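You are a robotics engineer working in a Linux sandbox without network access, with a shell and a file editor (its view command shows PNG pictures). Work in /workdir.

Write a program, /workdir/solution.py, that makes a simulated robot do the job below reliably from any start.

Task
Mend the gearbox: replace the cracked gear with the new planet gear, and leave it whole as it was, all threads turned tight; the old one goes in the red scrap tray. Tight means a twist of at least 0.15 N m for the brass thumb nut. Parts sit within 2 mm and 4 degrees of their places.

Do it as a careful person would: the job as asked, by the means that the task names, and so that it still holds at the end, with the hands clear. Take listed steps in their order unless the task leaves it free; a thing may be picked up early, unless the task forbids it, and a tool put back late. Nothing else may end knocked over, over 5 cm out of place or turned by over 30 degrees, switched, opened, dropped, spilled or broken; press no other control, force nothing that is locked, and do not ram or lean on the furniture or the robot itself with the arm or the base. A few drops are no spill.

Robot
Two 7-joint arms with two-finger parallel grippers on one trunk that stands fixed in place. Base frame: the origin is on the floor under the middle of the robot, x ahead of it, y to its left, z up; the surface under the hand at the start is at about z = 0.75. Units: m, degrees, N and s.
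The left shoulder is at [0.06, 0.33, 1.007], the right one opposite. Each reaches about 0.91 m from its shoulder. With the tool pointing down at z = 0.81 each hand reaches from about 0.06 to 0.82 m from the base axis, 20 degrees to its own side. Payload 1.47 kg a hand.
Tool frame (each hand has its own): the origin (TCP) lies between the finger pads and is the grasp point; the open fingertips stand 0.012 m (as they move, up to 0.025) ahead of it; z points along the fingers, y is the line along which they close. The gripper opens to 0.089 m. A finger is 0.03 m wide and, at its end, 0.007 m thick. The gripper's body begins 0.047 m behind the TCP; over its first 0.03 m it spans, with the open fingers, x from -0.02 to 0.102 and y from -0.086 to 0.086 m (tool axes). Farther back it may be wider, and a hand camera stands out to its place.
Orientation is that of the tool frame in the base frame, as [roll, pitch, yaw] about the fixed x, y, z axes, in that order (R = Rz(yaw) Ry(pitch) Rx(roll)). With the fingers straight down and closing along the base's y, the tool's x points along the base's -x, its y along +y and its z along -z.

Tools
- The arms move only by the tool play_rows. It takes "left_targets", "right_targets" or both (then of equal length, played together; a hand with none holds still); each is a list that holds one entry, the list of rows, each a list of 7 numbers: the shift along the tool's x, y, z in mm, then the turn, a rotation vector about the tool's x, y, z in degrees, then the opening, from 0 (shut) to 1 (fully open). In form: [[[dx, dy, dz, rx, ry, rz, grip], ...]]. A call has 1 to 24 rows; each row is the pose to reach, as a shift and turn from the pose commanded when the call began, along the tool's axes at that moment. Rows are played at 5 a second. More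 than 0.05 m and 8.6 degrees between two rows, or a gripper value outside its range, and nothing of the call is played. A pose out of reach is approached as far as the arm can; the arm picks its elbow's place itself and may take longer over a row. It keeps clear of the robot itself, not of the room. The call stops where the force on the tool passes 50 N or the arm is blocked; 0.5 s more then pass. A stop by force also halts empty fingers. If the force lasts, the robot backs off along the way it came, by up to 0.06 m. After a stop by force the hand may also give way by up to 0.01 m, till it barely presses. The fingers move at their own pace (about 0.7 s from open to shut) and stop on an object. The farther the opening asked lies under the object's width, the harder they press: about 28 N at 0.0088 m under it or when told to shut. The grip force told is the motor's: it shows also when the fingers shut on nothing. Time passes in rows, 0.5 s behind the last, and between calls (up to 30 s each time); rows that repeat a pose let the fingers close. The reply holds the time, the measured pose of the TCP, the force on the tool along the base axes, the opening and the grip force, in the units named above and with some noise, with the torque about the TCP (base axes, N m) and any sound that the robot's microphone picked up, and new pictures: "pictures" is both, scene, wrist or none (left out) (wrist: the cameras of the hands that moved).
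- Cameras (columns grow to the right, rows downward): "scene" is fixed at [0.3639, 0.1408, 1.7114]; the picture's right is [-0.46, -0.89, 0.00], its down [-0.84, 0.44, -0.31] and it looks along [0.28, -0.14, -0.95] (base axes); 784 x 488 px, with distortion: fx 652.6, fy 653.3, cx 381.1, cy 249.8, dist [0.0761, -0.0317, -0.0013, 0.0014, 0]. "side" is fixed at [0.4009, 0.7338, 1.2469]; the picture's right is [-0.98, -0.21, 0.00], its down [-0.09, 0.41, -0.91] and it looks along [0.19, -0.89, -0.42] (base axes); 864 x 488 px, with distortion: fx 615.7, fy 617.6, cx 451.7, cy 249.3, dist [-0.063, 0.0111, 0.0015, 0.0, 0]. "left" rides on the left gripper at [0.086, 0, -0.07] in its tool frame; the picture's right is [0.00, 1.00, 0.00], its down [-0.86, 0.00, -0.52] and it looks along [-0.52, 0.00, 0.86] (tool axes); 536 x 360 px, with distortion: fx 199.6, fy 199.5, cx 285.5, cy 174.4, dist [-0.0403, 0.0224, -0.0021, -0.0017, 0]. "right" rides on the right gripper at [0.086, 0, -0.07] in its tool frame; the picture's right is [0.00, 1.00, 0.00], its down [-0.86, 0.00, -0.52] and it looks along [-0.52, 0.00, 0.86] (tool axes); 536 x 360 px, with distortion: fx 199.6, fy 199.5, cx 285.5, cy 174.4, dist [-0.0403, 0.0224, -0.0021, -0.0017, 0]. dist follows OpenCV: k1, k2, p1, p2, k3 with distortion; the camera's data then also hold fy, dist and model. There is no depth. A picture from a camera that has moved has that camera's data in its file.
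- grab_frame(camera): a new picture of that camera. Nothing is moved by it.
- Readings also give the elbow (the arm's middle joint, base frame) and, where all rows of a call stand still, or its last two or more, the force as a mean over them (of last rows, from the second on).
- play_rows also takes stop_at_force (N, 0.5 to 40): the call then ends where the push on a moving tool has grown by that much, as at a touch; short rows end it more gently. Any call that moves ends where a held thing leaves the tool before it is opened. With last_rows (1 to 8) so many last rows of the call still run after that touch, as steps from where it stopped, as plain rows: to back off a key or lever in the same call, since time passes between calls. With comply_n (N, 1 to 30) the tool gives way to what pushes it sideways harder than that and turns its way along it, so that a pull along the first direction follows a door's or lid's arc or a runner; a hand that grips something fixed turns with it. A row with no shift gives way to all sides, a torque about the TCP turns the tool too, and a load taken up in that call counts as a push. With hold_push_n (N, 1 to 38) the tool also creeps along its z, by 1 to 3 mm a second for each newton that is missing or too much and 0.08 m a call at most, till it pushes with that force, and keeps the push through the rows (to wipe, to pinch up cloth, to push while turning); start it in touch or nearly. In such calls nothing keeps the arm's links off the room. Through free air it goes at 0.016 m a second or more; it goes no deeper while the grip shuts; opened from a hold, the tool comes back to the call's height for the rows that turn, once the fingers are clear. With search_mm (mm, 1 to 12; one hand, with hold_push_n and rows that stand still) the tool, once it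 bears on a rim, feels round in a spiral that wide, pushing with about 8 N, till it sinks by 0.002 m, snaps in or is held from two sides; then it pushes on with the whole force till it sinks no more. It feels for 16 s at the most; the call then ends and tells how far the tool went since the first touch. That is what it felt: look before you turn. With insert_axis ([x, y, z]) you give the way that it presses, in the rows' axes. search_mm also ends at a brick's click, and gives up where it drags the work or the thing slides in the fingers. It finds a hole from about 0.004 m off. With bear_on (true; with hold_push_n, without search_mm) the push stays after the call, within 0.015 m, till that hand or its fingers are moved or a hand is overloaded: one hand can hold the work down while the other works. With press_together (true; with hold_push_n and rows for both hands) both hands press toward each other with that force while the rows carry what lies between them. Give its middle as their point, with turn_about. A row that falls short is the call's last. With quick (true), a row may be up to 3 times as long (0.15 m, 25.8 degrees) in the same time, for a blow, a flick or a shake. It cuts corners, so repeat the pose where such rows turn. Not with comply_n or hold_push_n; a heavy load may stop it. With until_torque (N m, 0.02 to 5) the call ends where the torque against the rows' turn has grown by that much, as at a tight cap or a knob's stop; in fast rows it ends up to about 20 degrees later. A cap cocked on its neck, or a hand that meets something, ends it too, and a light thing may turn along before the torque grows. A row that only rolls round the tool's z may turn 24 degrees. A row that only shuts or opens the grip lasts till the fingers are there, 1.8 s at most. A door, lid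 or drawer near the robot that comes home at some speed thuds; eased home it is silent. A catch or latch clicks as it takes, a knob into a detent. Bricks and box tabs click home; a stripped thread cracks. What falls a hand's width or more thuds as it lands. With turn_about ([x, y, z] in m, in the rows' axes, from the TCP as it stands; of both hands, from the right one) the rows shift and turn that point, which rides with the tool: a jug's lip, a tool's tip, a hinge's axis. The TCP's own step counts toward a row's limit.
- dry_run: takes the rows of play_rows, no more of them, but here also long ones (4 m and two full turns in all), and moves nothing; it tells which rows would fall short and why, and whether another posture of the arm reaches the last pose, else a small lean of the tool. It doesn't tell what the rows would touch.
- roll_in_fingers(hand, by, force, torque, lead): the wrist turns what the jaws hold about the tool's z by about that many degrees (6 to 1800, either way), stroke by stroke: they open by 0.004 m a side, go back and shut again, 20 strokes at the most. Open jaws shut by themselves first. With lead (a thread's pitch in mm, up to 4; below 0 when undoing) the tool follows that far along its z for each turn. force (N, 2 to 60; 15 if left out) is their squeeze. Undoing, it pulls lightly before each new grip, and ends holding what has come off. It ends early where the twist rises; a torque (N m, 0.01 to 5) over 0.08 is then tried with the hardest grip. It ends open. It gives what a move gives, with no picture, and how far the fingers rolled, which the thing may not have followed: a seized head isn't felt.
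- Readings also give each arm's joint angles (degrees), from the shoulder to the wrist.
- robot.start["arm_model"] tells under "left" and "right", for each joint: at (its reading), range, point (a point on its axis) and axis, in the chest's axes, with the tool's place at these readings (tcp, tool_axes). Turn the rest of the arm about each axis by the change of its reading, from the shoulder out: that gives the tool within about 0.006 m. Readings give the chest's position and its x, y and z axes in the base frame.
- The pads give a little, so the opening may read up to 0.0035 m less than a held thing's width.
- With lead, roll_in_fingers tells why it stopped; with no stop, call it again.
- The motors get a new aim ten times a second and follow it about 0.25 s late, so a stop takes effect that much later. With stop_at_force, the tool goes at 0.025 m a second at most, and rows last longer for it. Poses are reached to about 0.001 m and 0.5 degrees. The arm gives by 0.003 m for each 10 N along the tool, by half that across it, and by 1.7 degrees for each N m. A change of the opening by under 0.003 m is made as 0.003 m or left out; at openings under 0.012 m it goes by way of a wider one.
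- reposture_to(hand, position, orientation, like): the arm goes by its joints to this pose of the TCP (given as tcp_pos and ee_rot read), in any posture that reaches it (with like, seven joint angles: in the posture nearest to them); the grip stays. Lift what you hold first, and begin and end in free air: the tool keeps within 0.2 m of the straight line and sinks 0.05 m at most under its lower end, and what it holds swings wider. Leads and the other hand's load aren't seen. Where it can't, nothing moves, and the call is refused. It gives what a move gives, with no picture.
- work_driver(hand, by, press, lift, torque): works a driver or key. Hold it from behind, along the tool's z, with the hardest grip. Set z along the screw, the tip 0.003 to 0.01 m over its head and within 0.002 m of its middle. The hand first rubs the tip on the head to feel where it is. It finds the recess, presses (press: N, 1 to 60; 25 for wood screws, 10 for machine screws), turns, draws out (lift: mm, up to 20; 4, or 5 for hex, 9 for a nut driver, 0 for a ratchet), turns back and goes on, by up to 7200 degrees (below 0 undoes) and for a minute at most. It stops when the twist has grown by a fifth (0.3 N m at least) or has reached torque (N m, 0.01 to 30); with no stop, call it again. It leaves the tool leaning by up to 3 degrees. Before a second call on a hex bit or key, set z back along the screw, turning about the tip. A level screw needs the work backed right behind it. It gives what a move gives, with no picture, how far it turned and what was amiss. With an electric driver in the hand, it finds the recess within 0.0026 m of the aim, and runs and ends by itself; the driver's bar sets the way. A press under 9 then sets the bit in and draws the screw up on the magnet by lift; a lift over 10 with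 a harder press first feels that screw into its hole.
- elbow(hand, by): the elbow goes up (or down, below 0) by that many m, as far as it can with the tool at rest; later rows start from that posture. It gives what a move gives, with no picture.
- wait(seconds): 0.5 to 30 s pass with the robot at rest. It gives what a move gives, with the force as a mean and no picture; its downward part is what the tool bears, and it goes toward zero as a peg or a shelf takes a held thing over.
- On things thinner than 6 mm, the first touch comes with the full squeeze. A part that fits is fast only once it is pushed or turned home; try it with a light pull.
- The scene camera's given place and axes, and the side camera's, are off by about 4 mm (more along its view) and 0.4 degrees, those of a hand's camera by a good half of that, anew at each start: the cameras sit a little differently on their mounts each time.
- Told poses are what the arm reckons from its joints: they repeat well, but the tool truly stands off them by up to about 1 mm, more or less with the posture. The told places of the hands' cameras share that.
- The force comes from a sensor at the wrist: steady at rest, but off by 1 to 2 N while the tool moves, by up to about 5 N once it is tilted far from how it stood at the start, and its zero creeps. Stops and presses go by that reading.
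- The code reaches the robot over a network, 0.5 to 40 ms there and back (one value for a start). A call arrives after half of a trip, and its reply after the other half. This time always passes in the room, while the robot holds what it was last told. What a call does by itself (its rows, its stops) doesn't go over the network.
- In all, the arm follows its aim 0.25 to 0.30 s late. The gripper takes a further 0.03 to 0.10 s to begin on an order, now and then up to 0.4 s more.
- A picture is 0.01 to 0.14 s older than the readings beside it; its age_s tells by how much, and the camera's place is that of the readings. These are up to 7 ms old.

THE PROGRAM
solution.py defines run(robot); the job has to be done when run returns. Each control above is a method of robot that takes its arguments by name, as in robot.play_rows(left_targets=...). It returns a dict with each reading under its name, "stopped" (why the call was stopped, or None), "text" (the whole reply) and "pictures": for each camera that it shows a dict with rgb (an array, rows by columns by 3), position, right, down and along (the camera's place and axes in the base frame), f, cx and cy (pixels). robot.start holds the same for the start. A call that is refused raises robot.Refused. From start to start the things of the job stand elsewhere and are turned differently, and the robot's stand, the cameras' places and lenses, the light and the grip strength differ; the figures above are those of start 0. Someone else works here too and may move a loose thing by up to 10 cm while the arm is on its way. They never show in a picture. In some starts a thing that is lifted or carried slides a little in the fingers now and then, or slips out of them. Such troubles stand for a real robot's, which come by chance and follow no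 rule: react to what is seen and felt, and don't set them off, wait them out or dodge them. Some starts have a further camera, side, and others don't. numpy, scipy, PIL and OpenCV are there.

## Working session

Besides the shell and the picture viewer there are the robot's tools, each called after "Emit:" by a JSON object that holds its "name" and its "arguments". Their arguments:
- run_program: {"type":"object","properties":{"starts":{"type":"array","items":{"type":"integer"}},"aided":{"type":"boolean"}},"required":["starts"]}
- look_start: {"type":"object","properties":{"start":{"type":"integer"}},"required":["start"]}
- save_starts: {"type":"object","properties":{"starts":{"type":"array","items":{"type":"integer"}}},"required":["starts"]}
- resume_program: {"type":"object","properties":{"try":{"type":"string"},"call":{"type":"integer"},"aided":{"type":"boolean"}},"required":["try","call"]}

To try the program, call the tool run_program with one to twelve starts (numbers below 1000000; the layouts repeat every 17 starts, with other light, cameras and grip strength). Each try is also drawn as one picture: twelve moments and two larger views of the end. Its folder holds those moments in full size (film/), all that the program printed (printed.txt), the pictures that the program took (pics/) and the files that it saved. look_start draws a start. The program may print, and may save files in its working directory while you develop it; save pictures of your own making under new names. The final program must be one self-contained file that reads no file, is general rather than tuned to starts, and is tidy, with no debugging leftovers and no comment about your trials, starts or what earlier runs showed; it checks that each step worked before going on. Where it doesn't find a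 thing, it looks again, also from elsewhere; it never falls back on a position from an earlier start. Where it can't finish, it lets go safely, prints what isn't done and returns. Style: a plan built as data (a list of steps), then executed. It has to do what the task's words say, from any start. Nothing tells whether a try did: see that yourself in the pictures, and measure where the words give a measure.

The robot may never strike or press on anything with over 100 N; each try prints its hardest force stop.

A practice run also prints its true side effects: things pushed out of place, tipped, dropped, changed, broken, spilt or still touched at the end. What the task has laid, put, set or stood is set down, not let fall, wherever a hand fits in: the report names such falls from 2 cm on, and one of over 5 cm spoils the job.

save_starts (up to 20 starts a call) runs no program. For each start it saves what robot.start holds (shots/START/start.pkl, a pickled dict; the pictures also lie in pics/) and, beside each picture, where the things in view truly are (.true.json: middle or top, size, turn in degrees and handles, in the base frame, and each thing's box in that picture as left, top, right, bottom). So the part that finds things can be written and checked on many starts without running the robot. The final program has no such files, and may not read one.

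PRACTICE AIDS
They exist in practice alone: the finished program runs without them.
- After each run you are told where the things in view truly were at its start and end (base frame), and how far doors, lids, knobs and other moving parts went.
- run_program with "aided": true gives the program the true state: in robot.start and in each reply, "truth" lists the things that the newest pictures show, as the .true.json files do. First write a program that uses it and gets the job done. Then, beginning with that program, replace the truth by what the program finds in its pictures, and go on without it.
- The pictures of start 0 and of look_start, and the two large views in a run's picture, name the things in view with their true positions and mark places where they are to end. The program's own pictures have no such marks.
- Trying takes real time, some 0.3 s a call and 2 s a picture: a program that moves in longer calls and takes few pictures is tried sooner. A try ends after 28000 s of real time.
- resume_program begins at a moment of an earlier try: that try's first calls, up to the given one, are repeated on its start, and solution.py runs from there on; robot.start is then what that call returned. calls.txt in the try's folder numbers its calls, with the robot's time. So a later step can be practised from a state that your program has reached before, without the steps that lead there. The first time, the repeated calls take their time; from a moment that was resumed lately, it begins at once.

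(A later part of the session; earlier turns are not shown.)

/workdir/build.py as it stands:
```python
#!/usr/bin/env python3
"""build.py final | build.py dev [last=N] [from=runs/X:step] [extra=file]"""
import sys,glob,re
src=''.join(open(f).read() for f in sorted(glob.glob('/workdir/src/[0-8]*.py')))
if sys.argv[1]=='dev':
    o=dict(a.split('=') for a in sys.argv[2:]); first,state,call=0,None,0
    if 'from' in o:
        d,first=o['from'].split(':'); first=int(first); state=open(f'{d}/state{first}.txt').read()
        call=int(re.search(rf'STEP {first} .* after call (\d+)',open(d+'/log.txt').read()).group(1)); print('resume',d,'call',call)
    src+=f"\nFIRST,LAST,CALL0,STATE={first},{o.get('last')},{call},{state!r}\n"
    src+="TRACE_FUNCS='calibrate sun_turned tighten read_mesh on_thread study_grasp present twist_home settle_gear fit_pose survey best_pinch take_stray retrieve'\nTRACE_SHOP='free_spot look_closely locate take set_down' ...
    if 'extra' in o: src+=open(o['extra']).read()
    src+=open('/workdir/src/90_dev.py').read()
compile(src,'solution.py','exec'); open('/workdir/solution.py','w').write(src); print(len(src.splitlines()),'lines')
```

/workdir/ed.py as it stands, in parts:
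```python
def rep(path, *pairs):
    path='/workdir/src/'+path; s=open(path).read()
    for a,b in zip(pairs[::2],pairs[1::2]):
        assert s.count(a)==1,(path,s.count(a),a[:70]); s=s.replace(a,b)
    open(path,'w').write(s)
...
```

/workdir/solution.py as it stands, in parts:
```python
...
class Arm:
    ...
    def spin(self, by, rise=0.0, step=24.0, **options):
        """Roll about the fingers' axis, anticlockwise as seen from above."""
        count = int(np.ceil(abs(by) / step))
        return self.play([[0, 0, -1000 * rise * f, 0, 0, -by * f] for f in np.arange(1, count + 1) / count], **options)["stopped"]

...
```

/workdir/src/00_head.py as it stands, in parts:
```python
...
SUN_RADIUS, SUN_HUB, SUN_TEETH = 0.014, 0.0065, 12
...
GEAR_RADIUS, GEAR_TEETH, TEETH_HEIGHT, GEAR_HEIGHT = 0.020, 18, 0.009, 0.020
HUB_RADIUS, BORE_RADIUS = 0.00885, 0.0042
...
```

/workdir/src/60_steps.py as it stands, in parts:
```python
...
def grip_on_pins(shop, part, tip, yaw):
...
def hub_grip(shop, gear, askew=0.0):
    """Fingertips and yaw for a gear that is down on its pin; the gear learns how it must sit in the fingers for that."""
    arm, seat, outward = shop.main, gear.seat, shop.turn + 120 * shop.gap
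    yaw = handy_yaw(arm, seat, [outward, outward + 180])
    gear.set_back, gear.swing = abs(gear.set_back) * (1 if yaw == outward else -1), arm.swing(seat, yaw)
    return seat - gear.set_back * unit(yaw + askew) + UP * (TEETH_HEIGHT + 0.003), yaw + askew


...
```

```bash
cd /workdir && cat src/60_steps.py
```

```text
# ---------------------------------------------------------------- the steps of the job

def tuck_elbows(shop):
    for arm in shop.arms:
        arm.tuck_elbow()


def find_gearbox(shop):
    """Pick out the blue cover, and choose the arm that is to work on the gearbox."""
    def pictures():
        shop.use(None)
        yield shop.fixed_view()
        for arm in shop.arms:
            yield arm.look()
        for arm in shop.arms:
            point = np.array([0.55, 0.1 * arm.side, BENCH_Z + 0.3])
            shop.use(arm).travel(point, arm.yaw_at(point, 30))
            yield arm.look()

    for view in pictures():
        for place in shop.cover.hints(view, np.array([0.55, 0, BENCH_Z + COVER_TOP - COVER_HEIGHT]), 0.35):
            shop.centre = at(place, BENCH_Z)
            for arm in shop.arms:
                far_side = at(place + 0.025 * unit(heading(place - arm.shoulder)), shop.ceiling)
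                if arm.reaches(far_side, arm.yaw_at(place, 30)):
                    shop.main, arm.leans, arm.most_swing = arm, (-60, 35), 360
                    return
    raise Halt("no gearbox is to be seen within reach")


def measure_gearbox(shop):
    """See the nuts from several sides and touch one: that gives the studs' places and the camera's true mount."""
    arm, sightings, pictures = shop.use(shop.main), [], []
    arm.opening, arm.mount, top = 0.6, np.zeros(6), None
    for swing in (30, 150, 270, 330, 210, 90):
        yaw = arm.yaw_at(shop.centre, swing)
        arm.travel(at(shop.centre + 0.02 * unit(yaw), shop.ceiling), yaw)
        view = arm.look()
        for place in shop.cover.hints(view, shop.centre + UP * (COVER_TOP - COVER_HEIGHT), 0.03, 0.001)[:1]:
            top = at(place, shop.centre[2] + NUT_TOP)
            brass = Nut.colour(view.around(top, np.linspace(0.024, 0.036, 5))[0]).mean(1)
            shop.turn += wrap(ripple(brass, 3)[0] - shop.turn, 120)
            holes = [find_hole(view, stud, NUT_HOLE, 0.007, Nut.colour, rim=3.0) for stud in studs_of(top, shop.turn)]
            sightings += [(view, k, view.project(hole)) for k, hole in enumerate(holes) if hole is not None]
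            pictures.append(view.picture)
            shop.centre = at(top, shop.centre[2])
        if len(sightings) >= 7:
            break
    else:
        raise Again("the nuts did not show clearly")
    _, top, shop.turn, _ = calibrate(sightings, top, shop.turn, 0.005)

    nut = min(studs_of(top, shop.turn), key=lambda stud: apart(stud, arm.shoulder))
    yaw = arm.yaw_at(nut, 30)
    arm.opening = 0.0
    arm.travel(at(nut, shop.ceiling), yaw)
    arm.lower(nut + UP * 0.008, yaw)
    if not arm.touch(nut - UP * 0.008, yaw):
        raise Again("the nut was not where it seemed")
    top = at(top, arm.lowest)
    arm.rise(shop.ceiling)

    arm.mount, top, shop.turn, miss = calibrate(sightings, top, shop.turn, 0.0003)
    if miss > 2.5:
        raise Again("the pictures of the nuts do not agree")
    shop.centre = top - UP * NUT_TOP
    shop.ears = ears_heading([View(picture, arm.mount) for picture in pictures], shop.centre)
    for number, nut in enumerate(shop.nuts):
        nut.seat = shop.stud(number, STUD_TOP)
        nut.stand(shop.stud(number, COVER_TOP), fitted=True)
    shop.cover.seat, shop.cover.turn = shop.centre + UP * PIN_TOP, shop.turn
    shop.cover.stand(shop.cover.seat, fitted=True)


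def take_stock(shop):
    """Map the bench, find the tray and the new gear, and keep a place free for the cover."""
    views, wanted = [], (shop.tray, shop.new_gear)
    for view in shop.overviews(shop.main):
        views.append(view)
        shop.map_bench(views)
        for part in wanted:
            seen = [(apart(hint, view.place), hint) for view in views for hint in shop.hints(part, view)[:1]]
            part.place = min(seen, key=lambda s: s[0], default=(0, None))[1]
        if len(views) > 3 and all(part.place is not None for part in wanted):
            for place, radius in [(part.place, part.radius) for part in wanted] + [(shop.centre, 0.075)]:
                shop.clutter &= shop.beyond(place, radius + 0.025)
            spot = shop.free_spot(shop.cover, shop.centre + [-0.03, 0, 0], lambda spot: shop.easy(shop.main, shop.cover, spot))
            if spot is not None:
                shop.kept[shop.cover] = spot
                return
    raise Halt("the scrap tray, the new gear or room for the cover is not to be seen")


def stroke_ends(arm, stud):
    """The least and the greatest yaw that the wrist allows over a stud."""
    return sorted(arm.yaw_at(stud, swing) for swing in (24, 336))


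def on_thread(arm):
    """Pull lightly at the nut in the hand: one that is on its thread does not come along."""
    before = arm.tip
    arm.move(before + UP * 0.003)
    arm.held.fitted = arm.tip[2] - before[2] < 0.001
    if arm.held.fitted:
        arm.move(before)
    return arm.held.fitted


def grip_nut(shop, nut, yaw):
    """Take a nut that is on its stud, with the wrist rolled to `yaw`; if it is in the hand, it is let go first."""
    arm, tip = shop.use(shop.main), nut.place + UP * nut.clearance
    if arm.held:
        arm.held = None
        arm.grip(nut.opening)
        arm.spin(yaw - arm.yaw)
        arm.move(tip, yaw, 0)
    else:
        arm.opening = nut.opening
        arm.travel(at(tip, shop.ceiling), yaw)
        arm.lower(tip, yaw)
    arm.seize(nut)


def turn_nut(shop, nut, yaw, **stops):
    """Turn the nut in the hand till the hand stands at `yaw`, following the thread."""
    arm = shop.main
    before = arm.yaw
    stopped = arm.spin(yaw - before, rise=THREAD_PITCH * (yaw - before) / 360, **stops)
    height = nut.place[2] + THREAD_PITCH * (arm.yaw - before) / 360
    nut.place = at(nut.place, np.clip(height, shop.centre[2] + COVER_TOP, shop.centre[2] + STUD_TOP))
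    return stopped


def take_off_nut(shop, number):
    arm, nut = shop.main, shop.nuts[number]
    first, last = stroke_ends(arm, nut.seat)
    for _ in range(12):
        if not nut.fitted:
            return
        grip_nut(shop, nut, first)
        turn_nut(shop, nut, last)
        if not on_thread(arm):
            shop.put_aside(arm)
    raise Halt(f"{nut.name} does not come off")


def grip_on_pins(shop, part, tip, yaw):
    arm = shop.use(shop.main)
    arm.opening = PIN_OPENING
    arm.travel(at(tip, shop.ceiling), yaw)
    arm.lower(tip, yaw)
    arm.seize(part)
    return arm


def lift_out(shop, part, tip, yaw):
    """Take a part that sits on the pins, and draw it straight up."""
    arm = grip_on_pins(shop, part, tip, yaw)
    part.fitted = False
    if arm.move(at(tip, shop.passing_height(arm)), yaw, 0, step=0.005, stop_at_force=12):
        part.astray = True
        arm.release()
        raise Again(f"{part.name} sticks")


def handy_yaw(arm, point, yaws):
    """Of several yaws, the one that needs the least roll from the wrist's rest."""
    return min((yaw for yaw in yaws if 12 <= arm.swing(point, yaw) <= 348), key=lambda yaw: arm.swing(point, yaw))


def take_off_cover(shop):
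    arm, cover = shop.main, shop.cover
    if cover.fitted:
        yaw = handy_yaw(arm, shop.centre, shop.turn + np.array([0, 120, 240]))
        lift_out(shop, cover, cover.place + cover.grip_circle * unit(yaw) + UP * 0.0015, yaw)
        shop.put_aside(arm)


def look_into_gearbox(shop):
    """Pictures from straight above the gearbox, with the hand turned another way for each."""
    arm = shop.use(shop.main)
    for swing in (30, 150, 270):
        yaw, arm.opening = arm.yaw_at(shop.centre, swing), 0.6
        arm.travel(at(shop.centre + 0.06 * unit(yaw), shop.ceiling), yaw)
        yield arm.look()


def find_cracked_gear(shop):
    """The cracked gear is the one planet that has not the colour of the new one."""
    old, new, seats = shop.old_gear, shop.new_gear, [shop.stud(k, PLATE_TOP) for k in range(3)]
    for view in look_into_gearbox(shop):
        faces = np.array([view.around(seat + UP * TEETH_HEIGHT, [0.012, 0.014])[0] for seat in seats])
        warmth = np.median((faces[..., 0] - faces[..., 2]) / (faces[..., 0] + 25), axis=(1, 2))
        gap, next_palest, _ = np.argsort(warmth)
        if warmth[next_palest] > max(0.2, 2 * warmth[gap]):
            shop.gap, old.seat, new.seat = int(gap), seats[gap], seats[gap]
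            old.stand(old.seat, fitted=True)
            return
    raise Again("it is not clear which gear is the cracked one")


def hub_grip(shop, gear, askew=0.0):
    """Fingertips and yaw for a gear that is down on its pin; the gear learns how it must sit in the fingers for that."""
    arm, seat, outward = shop.main, gear.seat, shop.turn + 120 * shop.gap
    yaw = handy_yaw(arm, seat, [outward, outward + 180])
    gear.set_back, gear.swing = abs(gear.set_back) * (1 if yaw == outward else -1), arm.swing(seat, yaw)
    return seat - gear.set_back * unit(yaw + askew) + UP * (TEETH_HEIGHT + 0.003), yaw + askew


def leave_hub(shop, gear):
    """Come up from a gear on its pin, with the open fingers set square first: askew, they would lift the loose ring gear."""
    arm, (tip, yaw) = shop.main, hub_grip(shop, gear)
    arm.move(at(tip, arm.tip[2] + 0.002), yaw, 0)
    arm.rise(shop.ceiling)


def in_tray(shop):
    """Look whether the cracked gear lies in the tray."""
    tray, gear, view = shop.tray, shop.old_gear, shop.locate(shop.tray)
    return tray.holds(view, gear) or gear.measure(view, tray.place + UP * TRAY_FLOOR, 0.025) is not None


def scrap_cracked_gear(shop):
    arm, gear, tray = shop.main, shop.old_gear, shop.tray
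    if in_tray(shop) and not gear.fitted:
        return
    if gear.fitted:
        lift_out(shop, gear, *hub_grip(shop, gear))
        if shop.best_grip(arm, tray, 0) is None:
            shop.put_aside(arm, shop.arms)
    if not arm.held:
        gear.swing = 35.0
        shop.locate(gear)
        grips = (shop.best_grip(arm, gear, lean) for lean in LEANS for arm in shop.arms if shop.best_grip(arm, tray, lean))
        grip = next(filter(None, grips), None)
        if grip is None:
            shop.fetch(gear)
            shop.put_aside(shop.main, shop.arms)
            raise Again("no hand reached both the cracked gear and the tray")
        shop.take(gear, grip)
        arm = grip.arm
    over = shop.best_grip(arm, tray, round(arm.lean / 5) * 5)
    if over is None:
        raise Again(f"the {arm.name} hand does not reach into the tray")
    arm.travel(at(over.tip, shop.passing_height(arm)), over.yaw, over.lean)
    found = tray.measure(arm.glance(), tray.place, 0.02)
    if found is None:
        raise Again("the tray is not where it was")
    tray.place, tray.turn = found
    shop.set_down(arm, tray.place + UP * TRAY_FLOOR)
    if not in_tray(shop):
        raise Again("the cracked gear is not to be seen in the tray")


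def study_grasp(arm):
    """See how the part in the hand lies in the fingers."""
    found = arm.held.measure_held(arm.glance(), *arm.grasp())
    if found is None:
        raise Again(f"{arm.held.name} does not lie right in the fingers")
    arm.note_grasp(*found)


def present(shop, place, yaw):
    """Bring the part in the main hand over a place, just above the studs, and take a last look at it."""
    arm = shop.main
    arm.travel(at(arm.tip_for(place, yaw), shop.passing_height(arm)), yaw)
    study_grasp(arm)


def feel_for_hole(arm, radius):
    arm.play([np.zeros(6)] * 4, hold_push_n=4, search_mm=radius)


def read_mesh(shop):
    """How the teeth of the two sound planets stand to the line from the sun gear to their pins."""
    gear, view = shop.new_gear, next(look_into_gearbox(shop))
    one, other = (gear.teeth(view, shop.stud(k, PLATE_TOP)) - shop.turn - 120 * k for k in range(3) if k != shop.gap)
    return one + wrap(other - one, gear.PITCH) / 2


def mesh_gear(arm, seat, yaw):
    """Push the gear in the hand down its pin, turning it a little either way while it rests on the teeth of the others.

    Once among the teeth it is not lifted again, for the loose ring gear would come along.
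    """
    for nudge in (0, 3, -3, 6, -6, 9, -9):
        height = arm.grasp()[0][2] - seat[2]
        if height < 0.002:
            return
        if nudge:
            height += 0.0015 * (height > TEETH_HEIGHT - 0.0015)
            arm.move(arm.tip_for(seat + UP * height, yaw + nudge), yaw + nudge, 0)
        arm.touch(arm.tip - UP * (height + 0.003), yaw + nudge, force=7)
    if arm.grasp()[0][2] - seat[2] > 0.002:
        raise Again("the new gear does not go down on its pin")


def fit_new_gear(shop):
    arm, gear, seat = shop.main, shop.new_gear, shop.new_gear.seat
    if gear.fitted:
        return
    gear.mesh, (_, yaw) = read_mesh(shop), hub_grip(shop, gear)
    shop.fetch(gear)
    present(shop, seat, yaw)
    yaw += wrap(gear.mesh - arm.lag, gear.PITCH)
    aim = arm.tip_for(seat, yaw)
    arm.move(at(aim, arm.tip[2]), yaw, 0)
    arm.lower(aim + UP * (PIN_TOP - PLATE_TOP + 0.004), yaw)
    arm.touch(aim - UP * 0.003, yaw)
    if arm.tip[2] - aim[2] > TEETH_HEIGHT + 0.004:
        feel_for_hole(arm, 2)
    mesh_gear(arm, seat, yaw)
    arm.release(PIN_OPENING)
    gear.place, gear.fitted = seat, arm.touch(arm.tip - UP * 0.006, arm.yaw) and arm.lowest < seat[2] + TEETH_HEIGHT + 0.002
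    gear.astray = not gear.fitted
    leave_hub(shop, gear)
    if gear.astray:
        raise Again("the new gear does not sit on the plate")


def sun_turned(shop):
    """How far the sun gear has turned since it was found: its teeth tell that up to a pitch, the ring gear's ears the rest.

    The ring has a tooth in line with each ear, and the sun gear was in mesh with it.
    """
    view, ratio = next(look_into_gearbox(shop)), RING_TEETH / SUN_TEETH
    rgb, _ = view.around(shop.centre + UP * (PLATE_TOP + TEETH_HEIGHT), np.linspace(0.0115, 0.0135, 5), 8 * SUN_TEETH)
    yellow = (rgb @ [-1, 2, -1]).clip(0).mean(1)
    tooth, tooth_before = ripple(yellow, SUN_TEETH)[0], shop.turn - ratio * (shop.ears - shop.turn)
    rough = -ratio * wrap(ears_heading([view], shop.centre) - shop.ears, 180)
    return rough + wrap(tooth - tooth_before - rough, 360 / SUN_TEETH)


def turn_gears_back(shop):
    """The gears run freely; if a knock has turned them, they are turned back by the new gear's hub."""
    gear, turned = shop.new_gear, sun_turned(shop)
    for _ in range(6):
        if abs(turned) > 2.5:
            by = np.clip(turned * SUN_TEETH / GEAR_TEETH + np.sign(turned), -12, 12)    # a degree more, for the teeth's play
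            arm = grip_on_pins(shop, gear, *hub_grip(shop, gear, askew=-by / 2))
            arm.spin(by, step=1, until_torque=0.1, turn_about=[*arm.offset[:2].tolist(), 0.0])
            arm.release(PIN_OPENING)
            leave_hub(shop, gear)
            turned = sun_turned(shop)
    if abs(turned) > 4:
        print(f"not done: the sun gear stands {abs(turned):.0f} degrees from where it was")


def fit_cover(shop):
    arm, cover, seat = shop.main, shop.cover, shop.cover.seat
    if cover.fitted:
        return
    turn_gears_back(shop)
    yaw = handy_yaw(arm, seat, shop.turn + np.array([0, 120, 240]))
    cover.swing = arm.swing(seat, yaw)
    shop.fetch(cover)
    as_it_was = shop.turn - arm.lag
    if arm.reaches(arm.tip_for(seat, as_it_was), as_it_was):
        yaw = as_it_was
    present(shop, seat, yaw)
    yaw += wrap(shop.turn - yaw - arm.lag, 120)
    lean = arm.upright if abs(arm.upright) > 1.5 else 0
    aim = arm.tip_for(seat, yaw, lean)
    arm.move(at(aim, arm.tip[2] - 0.001), yaw, lean)
    arm.touch(aim - UP * 0.003, yaw, lean)
    if arm.tip[2] - aim[2] > 0.002:
        feel_for_hole(arm, 3)
        arm.touch(at(arm.tip, aim[2] - 0.003), yaw, lean)
    if arm.tip[2] - aim[2] > 0.002:
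        raise Again("the cover does not go down on the studs")
    arm.release()
    arm.rise(shop.centre[2] + STUD_TOP + 0.015)
    top = shop.centre + UP * COVER_TOP
    arm.opening = 0.0
    arm.move(at(top, arm.tip[2]), yaw, 0)
    cover.fitted = arm.touch(top - UP * 0.005, yaw, force=4) and arm.lowest < top[2] + 0.002
    cover.place, cover.turn, cover.astray = seat, shop.turn, not cover.fitted
    arm.rise(shop.ceiling)
    if cover.astray:
        raise Again("the cover does not sit on the pins")


def start_nut(shop, nut, stud):
    """Set the nut in the hand on its stud and turn it till it has caught the thread."""
    arm, missed = shop.main, False
    last, first = stroke_ends(arm, stud)
    for _ in range(4):
        present(shop, stud, first)
        aim = arm.tip_for(stud, first)
        arm.move(aim + UP * 0.008, first, 0)
        if not arm.touch(aim - UP * 0.005, first, force=2):
            break
        if arm.tip[2] - aim[2] > 0.0015:
            arm.offset[2] += arm.tip[2] - aim[2]    # it has slid down in the fingers, and so seemed to lie off to one side
            study_grasp(arm)
            arm.move(arm.tip_for(stud, first), first, 0)
        if missed:
            feel_for_hole(arm, 3)
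        arm.play([[0, 0, 1, 0, 0, 0]])
        nut.place, missed = stud, True
        turn_nut(shop, nut, last, until_torque=0.1)
        if on_thread(arm):
            return
    raise Again(f"{nut.name} did not catch its thread")


def twist_home(arm):
    """Turn in small steps till the twist is reached or the fingers slip, then open them.

    Returns the greatest twist felt, over what the empty hand reads; it stays small if the nut is not yet down.
    """
    most = 0.0
    for count in range(16):
        arm.spin(-4, step=2)
        twist = arm.read("torque")[2]
        most = max(most, twist)
        if twist > TWIST or most > max(TIGHT, twist + 0.02) or (count > 9 and most < 0.05):
            break
    arm.grip(arm.held.opening)
    return most - arm.read("torque")[2]


def tighten(shop, nut, yaw):
    """Twist the nut in the hand home, with a fresh grip near `yaw` where the fingers slip early. Returns the twist."""
    twist = twist_home(shop.main)
    for shift in (0, 7, 14):
        if TIGHT / 2 < twist < TWIST - 0.03:
            grip_nut(shop, nut, yaw - shift)
            twist = max(twist, twist_home(shop.main))
    return twist


def screw_on_nut(shop, number):
    arm, nut = shop.main, shop.nuts[number]
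    last, first = stroke_ends(arm, nut.seat)
    if nut.fitted:
        grip_nut(shop, nut, first)
        turn_nut(shop, nut, last, until_torque=0.1)
        on_thread(arm)
    else:
        nut.swing = arm.swing(nut.seat, first)
        shop.fetch(nut)
    if not nut.fitted:
        start_nut(shop, nut, nut.seat)
    for _ in range(12):
        grip_nut(shop, nut, first)
        if turn_nut(shop, nut, last, until_torque=0.1):
            if arm.yaw - last < 70:
                grip_nut(shop, nut, first)
            twist = tighten(shop, nut, first)
            if twist > TIGHT:
                break
    else:
        raise Halt(f"{nut.name} does not get tight")
    if nut.place[2] > shop.centre[2] + COVER_TOP + 0.0015:
        take_off_nut(shop, number)
        raise Again(f"{nut.name} jammed before it was down")
    arm.held = None
    arm.rise(shop.ceiling)
    print(f"{nut.name} is tight at {twist:.2f} N m")


def look_over(shop):
    """Check that every nut shows where it belongs, and that the cracked gear is still in the tray."""
    scrap_cracked_gear(shop)
    unseen = shop.nuts
    for view in look_into_gearbox(shop):
        unseen = [nut for nut in unseen if nut.measure(view, at(nut.seat, shop.centre[2] + COVER_TOP), 0.004) is None]
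        if not unseen:
            return
    raise Halt(f"{unseen[0].name} does not show in its place")


def stand_back(shop):
    shop.use(None)
```

```bash
cd /workdir && cat x_train.py t_train.py && cat src/00_head.py && cat src/70_plan.py
```

```text
# ---- dev only: turns the gear train on purpose before the cover goes on
def dev_fit_cover(shop):
    if not globals().get('_turned'):
        globals()['_turned'] = True
        for by in ([6], [-6], [10], [-12, -12], [5], [-8]):
            for b in by:
                arm = grip_on_pins(shop, shop.new_gear, *hub_grip(shop, shop.new_gear, askew=-b / 2))
                arm.spin(b, step=1); arm.release(PIN_OPENING); leave_hub(shop, shop.new_gear)
            _LOG.write(f'INJECTED turn {by}\n')
            turn_gears_back(shop)
    return fit_cover(shop)
import re,sys,glob
for d in sorted(glob.glob(f'runs/{sys.argv[1]}_start*')):
    L=open(d+'/log.txt').read().split('\n'); tr=''; out=[]; last=''
    for i,l in enumerate(L):
        if l.startswith('      truth'): tr=l
        elif l.startswith('INJ'): out.append(last+'\n '+l[9:])
        elif l.startswith('  sun_turned'):
            s=re.search(r'sun gea \[[^\]]*\] (-?\d+)',tr).group(1); r=re.search(r'ring ge \[([^\]]*)\] (\S+);',tr)
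            pl=[(int(y))%20-10 for p,y in re.findall(r'planet  \[([^\]]*)\] (-?\d+)',tr)]
            out.append(f"{float(l.split('=')[1].split()[0]):.1f}({int(s)+90})"); last=f'ring {r.group(2)} planets {pl}'
            if int(r.group(1).split(',')[2])>812: out.append(f'UP at line {i+1}'); break
    print('==',d,' '.join(out),last)
"""Mend the planetary gearbox: swap its cracked gear for the new one and close it up again.

The job is the list that `make_plan` builds; `run` works through it. Lengths are in metres, angles in degrees.
"""
from collections import namedtuple
from contextlib import suppress
from functools import lru_cache, partial
from itertools import islice, product

import cv2
import numpy as np
from scipy.optimize import least_squares
from scipy.spatial.transform import Rotation

# The parts. Heights in the gearbox are counted from the surface that it stands on.
BENCH_Z = 0.752
MOTOR_RADIUS, PLATE_RADIUS, PLATE_LOW, PLATE_TOP = 0.028, 0.060, 0.043, 0.049
RING_RADIUS, RING_WALL, RING_INNER, RING_TOP, RING_TEETH = 0.056, 0.0503, 0.046, 0.069, 48
EAR_CIRCLE, EAR_RADIUS, EAR_HOLE = 0.066, 0.008, 0.0022
SUN_RADIUS, SUN_HUB, SUN_TEETH = 0.014, 0.0065, 12
STUD_CIRCLE, STUD_RADIUS, STUD_TOP, PIN_RADIUS, PIN_TOP = 0.030, 0.0025, 0.083, 0.004, 0.070
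GEAR_RADIUS, GEAR_TEETH, TEETH_HEIGHT, GEAR_HEIGHT = 0.020, 18, 0.009, 0.020
HUB_RADIUS, BORE_RADIUS = 0.00885, 0.0042
COVER_HEIGHT, COVER_TOP, COVER_INNER, COVER_HOLE = 0.008, 0.078, 0.048, 0.0028
BOSS_WIDTH, SPOKE_WIDTH = 0.0168, 0.011
NUT_RADIUS, NUT_HEIGHT, NUT_HOLE, NUT_TOP, THREAD_PITCH = 0.0114, 0.015, 0.0022, 0.093, 0.0008
COLLAR_RADIUS, COLLAR_HEIGHT = 0.0055, 0.005
TRAY_SIZE, TRAY_HEIGHT, TRAY_FLOOR = (0.100, 0.075), 0.022, 0.003

# Paints: hue, its spread, and the least saturation.
BLUE, GREEN, RED, ORANGE, BRASS = (232, 25, 0.22), (145, 35, 0.25), (3, 8, 0.45), (19, 8, 0.40), (43, 9, 0.52)
PINK, WARM, PALE = (0, 12, 0.15), (30, 30, 0.12), "pale"

TWIST = 0.22        # N m to which the nuts are tightened
TIGHT = 0.165       # the least twist that counts as tight: the 0.15 N m asked for, and the sensor's error
PIN_OPENING = 0.28  # how far the fingers open for a part that sits on the pins

UP = np.array([0.0, 0.0, 1.0])


# ---------------------------------------------------------------- the plan

def make_plan(swapped=False):
    """The job as a list of steps: what each does, the function that does it, and that function's arguments.

    With `swapped`, the new gear is in already, and the gearbox is only opened and closed once more.
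    """
    prepare = [
        ("tuck the elbows in", tuck_elbows),
        ("find the gearbox", find_gearbox),
        ("measure the gearbox", measure_gearbox),
        ("find the tray, the new gear and room to work", take_stock),
    ]
    open_up = [
        *[(f"take off nut {k + 1}", take_off_nut, k) for k in range(3)],
        ("take off the cover", take_off_cover),
    ]
    swap = [
        ("find the cracked gear", find_cracked_gear),
        ("put the cracked gear in the tray", scrap_cracked_gear),
        ("fit the new gear", fit_new_gear),
    ]
    close_up = [
        ("put the cover back", fit_cover),
        *[(f"screw on nut {k + 1} and tighten it", screw_on_nut, k) for k in range(3)],
        ("look the work over", look_over),
        ("stand back", stand_back),
    ]
    return open_up + close_up if swapped else prepare + open_up + swap + close_up


def clear_hands(shop):
    """Bring both hands up out of the work, empty and at ease: what they hold is put down on the bench."""
    for arm in shop.arms:
        if arm.held and arm.held.fitted:
            arm.release()
        if shop.centre is not None and arm.tip[2] < shop.ceiling - 0.003:
            arm.rise(shop.ceiling, stop_at_force=15)
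        if arm.cramped:
            arm.park()
            arm.tuck_elbow()
        if arm.held:
            arm.held.astray = True
            shop.put_aside(arm)


def attempt(shop, step, arguments):
    """Do one step with empty hands and nothing lying astray, and try afresh after a mishap."""
    for _ in range(8):
        try:
            clear_hands(shop)
            for part in shop.parts:
                if part.astray and not (part.covered and shop.cover.fitted):
                    retrieve(shop, part)
            return step(shop, *arguments)
        except Again as mishap:
            reason = mishap
            print(f"trying again: {mishap}")
    raise Halt(reason)


def give_up(shop):
    """Let go of everything, on the bench or else on whatever is below, and stand back."""
    with suppress(Exception):
        clear_hands(shop)
    for arm in shop.arms:
        with suppress(Exception):
            if arm.held:
                arm.move(at(arm.tip, BENCH_Z), step=0.005, stop_at_force=3)
                arm.release()
        with suppress(Exception):
            arm.park()


def run(robot):
    shop, plan, reopened = Workshop(robot), make_plan(), 0
    while plan:
        _, step, *arguments = plan[0]
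        try:
            attempt(shop, step, arguments)
            plan.pop(0)
        except Exception as reason:
            if isinstance(reason, Trapped) and reopened < 2:
                print(f"opening the gearbox again: {reason}")
                plan, reopened = make_plan(swapped=True), reopened + 1
            else:
                give_up(shop)
                print(f"stopped: {reason}; not done: {', '.join(name for name, *_ in plan)}")
                return
    print("the gearbox is mended")
```

```bash
cd /workdir && cat src/40_arm.py
```

```text
# ---------------------------------------------------------------- one arm

class Halt(Exception):
    """The job cannot go on."""


class Trapped(Halt):
    """A fallen part cannot be got at while the cover is on."""


    """A step went wrong in a way that another attempt may mend."""


@lru_cache(maxsize=4096)
def pointing_down(yaw, lean=0.0):
    """Tool axes with the fingers down and the camera behind them, looking along `yaw`; `lean` tips them ahead."""
    return Rotation.from_euler("xyz", [180, lean, 180 + yaw], degrees=True)


def eye_over(tip, yaw):
    """Where the hand's camera is when the fingers point straight down."""
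    return tip - 0.086 * unit(yaw) + UP * 0.095


def hand_gaps(points, tip, yaw, lean, opening):
    """How far each point is from the hand, which is taken as a few boxes that reach upward without end."""
    x, y, z = pointing_down(yaw, lean).inv().apply(points - tip).T
    jaw = opening * Arm.STROKE / 2
    boxes = [(-0.015, 0.015, jaw + 0.008, 0.0), (-0.015, 0.015, jaw + 0.018, 0.017), (-0.018, 0.018, jaw + 0.035, 0.04),
             (-0.02, 0.02, jaw + 0.05, 0.058), (-0.065, 0.07, 0.045, 0.1), (0.068, 0.105, 0.018, 0.072)]
    return np.min([np.linalg.norm([np.maximum(back - x, x - front).clip(0), (abs(y) - side).clip(0), (z + low).clip(0)], axis=0)
                   for back, front, side, low in boxes], axis=0)


class Arm:
    """Moves are given for the point between the fingertips, with the hand's yaw and lean."""
    STROKE, TIP = 0.0888, 0.025
    LINKS, WRIST_OFFSET, WRIST_HEIGHT = 0.649, 0.076, 0.272

    def __init__(self, robot, name, readings):
        self.robot, self.name, self.readings = robot, name, readings
        self.side = 1 if name == "left" else -1
        self.shoulder = np.array([0.06, 0.33 * self.side, 1.007])
        self.rest = self.shoulder + [0.32, -0.04 * self.side, 0.11]
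        self.mount = np.zeros(6)
        self.opening, self.parked, self.cramped = 1.0, False, False
        self.leans, self.most_swing = (0, 15), 180      # how far the hand may lean and roll; more swings the elbow out
        self.held, self.span = None, 0.0                # the part in the hand, and the fingers' width on it
        self.offset, self.shape = np.zeros(3), None     # its place and its surface, from the fingertips
        self.lag, self.upright = 0.0, 0.0               # its turn from the yaw, and the lean at which it is upright
        self.aim = (self.read("tcp_pos"), self.axes)    # the commanded pose, from which rows are counted

    # what it reads

    def read(self, what):
        return np.array(self.readings[f"{self.name}_{what}"], float)

    @property
    def axes(self):
        return Rotation.from_euler("xyz", self.read("ee_rot"), degrees=True)

    @property
    def tip(self):
        return self.read("tcp_pos") + self.axes.apply([0, 0, self.TIP])

    @property
    def lean(self):
        return float(self.read("ee_rot")[1])

    @property
    def yaw(self):
        """The hand's yaw, counted on through the wrist's whole range."""
        rough = self.yaw_at(self.tip, self.read("joint angles")[6] + 180)
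        return float(rough + wrap(self.read("ee_rot")[2] - 180 - rough))

    @property
    def width(self):
        return float(self.read("gripper_width"))

    @property
    def lowest(self):
        """Height of the fingers' lowest edge; they draw back a little as they open or shut."""
        drawn_back = np.interp(self.width, [0, 0.013, 0.023, 0.036, 0.053, 0.089], [0.7, 0, 0, 0.6, 2.8, 12.8]) / 1000
        return self.tip[2] + drawn_back - 0.015 * abs(np.sin(np.radians(self.lean)))

    # where it can go

    def yaw_at(self, point, swing):
        """The yaw at which the wrist is rolled `swing` degrees into its range of a little under one turn."""
        return heading(point - self.shoulder) + self.side * swing

    def swing(self, point, yaw):
        return (self.side * (yaw - heading(point - self.shoulder))) % 360

    def spans(self, point, yaw, lean, spare):
        """Whether the arm is long enough for a pose, with so much to spare."""
        along = pointing_down(yaw, lean).apply([0, 0, 1])
        wrist = point - self.WRIST_HEIGHT * along - self.shoulder
        return np.hypot(wrist @ along, np.linalg.norm(np.cross(wrist, along)) - self.WRIST_OFFSET) < self.LINKS - spare

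    def keeps_off(self, point):
        """Whether a point is well away from where the other hand stands by."""
        return apart(point, self.rest * [1, -1, 1]) > 0.13

    def reaches(self, point, yaw, lean=0.0):
        margin = 12 + max(-1.2 * (lean + 10), 0.5 * (lean - 15), 0)
        wrist = point - self.WRIST_HEIGHT * pointing_down(yaw, lean).apply(UP)
        return (self.spans(point, yaw, lean, 0.004) and margin <= self.swing(point, yaw) <= self.most_swing - margin
                and wrist[0] > 0.26 and self.keeps_off(wrist) and self.keeps_off(point))

    def within_reach(self, point, yaw, lean=0.0, spare=0.004):
        """The point itself, or the nearest one toward the shoulder for which the arm is long enough."""
        nearer = (point - d * unit(heading(point - self.shoulder)) for d in np.arange(0, 0.5, 0.002))
        return next((p for p in nearer if self.spans(p, yaw, lean, spare)), point)

    # moving

    def play(self, rows, **options):
        """Play rows, and return the reply. Raises Again if the part in the hand is lost on the way."""
        reply = self.robot.play_rows(**{f"{self.name}_targets": [[[*map(float, row), self.opening] for row in rows]]}, **options)
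        self.readings.update(reply)
        self.parked = False
        place, axes = self.aim
        self.aim = (place + axes.apply(np.array(rows[-1][:3]) / 1000), axes * Rotation.from_rotvec(rows[-1][3:], degrees=True))
        short = "out of reach" in reply["text"]
        self.cramped |= short or abs(self.lean) > 17 or abs(self.read("joint angles")[0]) > 58
        if short or reply["stopped"] or "hold_push_n" in options or np.linalg.norm(self.read("tcp_pos") - self.aim[0]) > 0.005:
            self.follow(1.0)
        elif np.linalg.norm(self.read("force")) < 1.5:
            self.follow(0.15)
        if self.held and self.width < min(0.006, self.span / 2):
            part, self.held = self.held, None
            if not part.fitted:
                part.place, part.astray = self.grasp()[0], True
                part.fallen = part.place[2] > BENCH_Z + 0.025
            raise Again(f"{part.name} slipped out of the fingers")
        return reply

    def follow(self, share):
        """Draw the reckoning of the commanded pose toward the measured one."""
        place, axes = self.aim
        self.aim = (place + share * (self.read("tcp_pos") - place), axes * (axes.inv() * self.axes) ** share)

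    def move(self, point, yaw=None, lean=None, step=0.03, **options):
        """Go straight to a pose, as far as the arm's length allows. Returns why the move was stopped, or None."""
        yaw = self.yaw if yaw is None else self.yaw_at(point, self.swing(point, yaw))
        first = np.array([*self.tip, self.yaw, self.lean])
        last = np.array([*point, yaw, self.lean if lean is None else lean])
        count = int(max(np.linalg.norm((last - first)[:3]) / step, np.linalg.norm((last - first)[3:]) / 7.5)) + 1
        askew = abs(wrap(self.read("ee_rot")[0] - 180)) > 0.9
        poses = np.linspace(first, last, count + 1)[0 if askew else 1:]
        for leg in np.array_split(poses, (len(poses) - 1) // 24 + 1):
            tcp, back, rows = self.aim[0], self.aim[1].inv(), []
            for pose in leg:
                axes, tip = pointing_down(*pose[3:]), self.within_reach(pose[:3], *pose[3:], spare=0.001)
                shift = back.apply(tip - axes.apply([0, 0, self.TIP]) - tcp)
                rows.append([*1000 * shift, *(back * axes).as_rotvec(degrees=True)])
            stopped = self.play(rows, **options)["stopped"]
            if stopped or np.linalg.norm(self.tip - tip) > 0.01 or (axes.inv() * self.axes).magnitude() > np.radians(6):
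                return stopped or "it fell short"
        return None

    def spin(self, by, rise=0.0, step=24.0, **options):
        """Roll about the fingers' axis, anticlockwise as seen from above."""
        count = int(np.ceil(abs(by) / step))
        return self.play([[0, 0, -1000 * rise * f, 0, 0, -by * f] for f in np.arange(1, count + 1) / count], **options)["stopped"]

    def travel(self, point, yaw, lean=0.0):
        """Go through free air to a pose above the work: up first, about level, and with long rolls made near the robot."""
        if self.tip[2] < point[2] - 0.003:
            self.rise(point[2])
        if abs(self.lean) > 17:
            self.move(self.tip, lean=0)
        if abs(lean) > 17:
            self.travel(point, yaw)
        point = self.within_reach(point, yaw, lean)
        while not self.keeps_off(point):
            point = point - 0.002 * unit(heading(point - self.shoulder))
        roll = self.yaw_at(point, self.swing(point, yaw)) - self.yaw
        spare = np.sign(roll) * (abs(roll) - 45) if abs(roll) > 60 and max(abs(lean), abs(self.lean)) < 2 else 0
        late = spare if point[0] < self.tip[0] else 0
        if spare and not late:
            self.spin(spare)
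        stopped = self.move(point, yaw - late, lean)
        if late and not stopped:
            stopped = self.spin(late) or self.move(point, yaw, lean)
        if stopped:
            raise Again(f"the {self.name} hand did not get where it was sent")

    def rise(self, height, **options):
        """Go straight up out of the work, then in toward the shoulder if the arm is too short for more."""
        tip, yaw, lean = self.tip, self.yaw, self.lean
        top = self.within_reach(at(tip, height), yaw, lean)
        if apart(top, tip) > 0 and height > tip[2] + 0.03:
            self.move(tip + UP * 0.025, **options)
        return self.move(top, **options)

    def lower(self, point, yaw, lean=0.0):
        """Come down to a pose, ready to stop at anything in the way."""
        for stage in ([point + UP * 0.02] if apart(point, self.tip) > 0.004 and self.tip[2] > point[2] + 0.03 else []) + [point]:
            if self.move(stage, yaw, lean, step=0.01, stop_at_force=6):
                raise Again(f"something was in the way of the {self.name} hand")

    def touch(self, point, yaw, lean=0.0, force=2.5):
        """Feel down toward a pose; tells whether something was met."""
        return bool(self.move(point, yaw, lean, step=0.001, stop_at_force=force))

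    def grip(self, opening):
        self.opening = opening
        self.play([np.zeros(6)])

    def look(self):
        """A picture from the hand's camera, once the arm is at rest."""
        reply = self.play([np.zeros(6)] * 2, pictures="wrist")
        return View(reply["pictures"][self.name], self.mount)

    def glance(self):
        """A picture without waiting, good for what the hand holds."""
        return View(self.robot.grab_frame(camera=self.name)["pictures"][self.name], self.mount)

    def reposture(self, point, yaw):
        """Go by the joints to a pose in free air, with the elbow in toward the trunk, clear of what stands beside it."""
        with suppress(self.robot.Refused):
            self.readings.update(self.robot.reposture_to(
                hand=self.name, position=(point + UP * self.TIP).tolist(), orientation=[180.0, 0.0, float(wrap(180 + yaw))],
                like=[-15.0, -20.0, 30.0, 115.0, 10.0, 80.0, -160.0]))
        self.follow(1.0)
        self.cramped = False

    def tuck_elbow(self):
        self.reposture(self.tip, self.yaw)

    def park(self):
        """Stand by, high up in front of the shoulder."""
        if self.parked:
            return
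        if abs(self.lean) > 17 and not self.held and self.tip[2] > BENCH_Z + NUT_TOP + 0.01:
            self.move(self.tip, lean=0)
        if self.tip[2] < BENCH_Z + 0.2:
            self.rise(BENCH_Z + 0.22)
        barred = abs(self.lean) > 2 and self.move(self.tip, lean=0)
        if not barred and self.swing(self.tip, self.yaw) > 90:
            self.spin(self.yaw_at(self.tip, 45) - self.yaw)
        if barred or self.move(self.rest, self.yaw_at(self.rest, 35), 0):
            self.reposture(self.rest, self.yaw_at(self.rest, 35))
        self.parked = True

    # the part in the hand

    def seize(self, part, least=None, most=None):
        """Shut the fingers on a part, and check by their width that it is between them."""
        opening = self.opening
        self.grip(0.0)
        if not (least or part.width - 0.004) < self.width < (most or part.width + 0.002):
            self.grip(max(opening, part.opening))
            part.fitted, part.astray = False, part.astray or part.fitted
            raise Again(f"the fingers did not get hold of {part.name}")
        self.held, self.span, self.shape = part, self.width, self.axes.inv().apply(part.points() - self.tip)
        self.note_grasp(part.place, part.turn, part.tipped(self.yaw))

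    def note_grasp(self, place, turn, tipped=0.0):
        self.offset, self.lag, self.upright = self.axes.inv().apply(place - self.tip), turn - self.yaw, self.lean + tipped

    def grasp(self):
        """Place and turn of the part in the hand."""
        return self.tip + self.axes.apply(self.offset), self.yaw + self.lag

    def tip_for(self, place, yaw, lean=0.0):
        """Where the fingertips are when the part in the hand is at `place`."""
        return place - pointing_down(yaw, lean).apply(self.offset)

    def tip_over(self, spot, yaw, lean):
        """Where the fingertips are when they, or the part in the hand, come down on a spot."""
        shape = pointing_down(yaw, lean).apply(self.shape)
        return spot - at(shape.mean(0), min(shape[:, 2].min(), -0.015 * abs(np.sin(np.radians(lean)))))

    def release(self, opening=None):
        part, self.held = self.held, None
        (part.place, part.turn), part.fallen = self.grasp(), False
        self.grip(opening or max(part.opening, (self.span + 0.01) / self.STROKE))
        self.follow(1.0)
```

```bash
cd /workdir && python3 - <<'E'
from ed import rep
rep('60_steps.py','''        if abs(turned) > 2.5:
            by = np.clip(turned * SUN_TEETH / GEAR_TEETH + np.sign(turned), -12, 12)    # a degree more, for the teeth's play
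            arm = grip_on_pins(shop, gear, *hub_grip(shop, gear, askew=-by / 2))
            arm.spin(by, step=1, until_torque=0.1, turn_about=[*arm.offset[:2].tolist(), 0.0])
''','''        if abs(turned) > 3:
            play = GEAR_PLAY * np.sign(turned)
            by = np.clip(turned * SUN_TEETH / GEAR_TEETH + play, -12, 12)
            arm = grip_on_pins(shop, gear, *hub_grip(shop, gear, askew=-by / 2))
            for turn in (by, -play):    # there, and back to the middle of the teeth's play
                arm.spin(turn, step=1, until_torque=0.1, turn_about=[*arm.offset[:2].tolist(), 0.0])
''')
rep('00_head.py','HUB_RADIUS, BORE_RADIUS = 0.00885, 0.0042','HUB_RADIUS, BORE_RADIUS, GEAR_PLAY = 0.00885, 0.0042, 2.5')
E
./build.py dev last=12 extra=x_train.py && tail -5 solution.py
```

```text
2087 lines
def run(robot):
    p = _Proxy(robot); p.n = CALL0
    try: _run(p)
    except Exception: _LOG.write(_tb.format_exc()); _print(_tb.format_exc()[-300:])
    _print(f't={p.t:.0f} calls={p.n} right elbow min {p.elb}')
```

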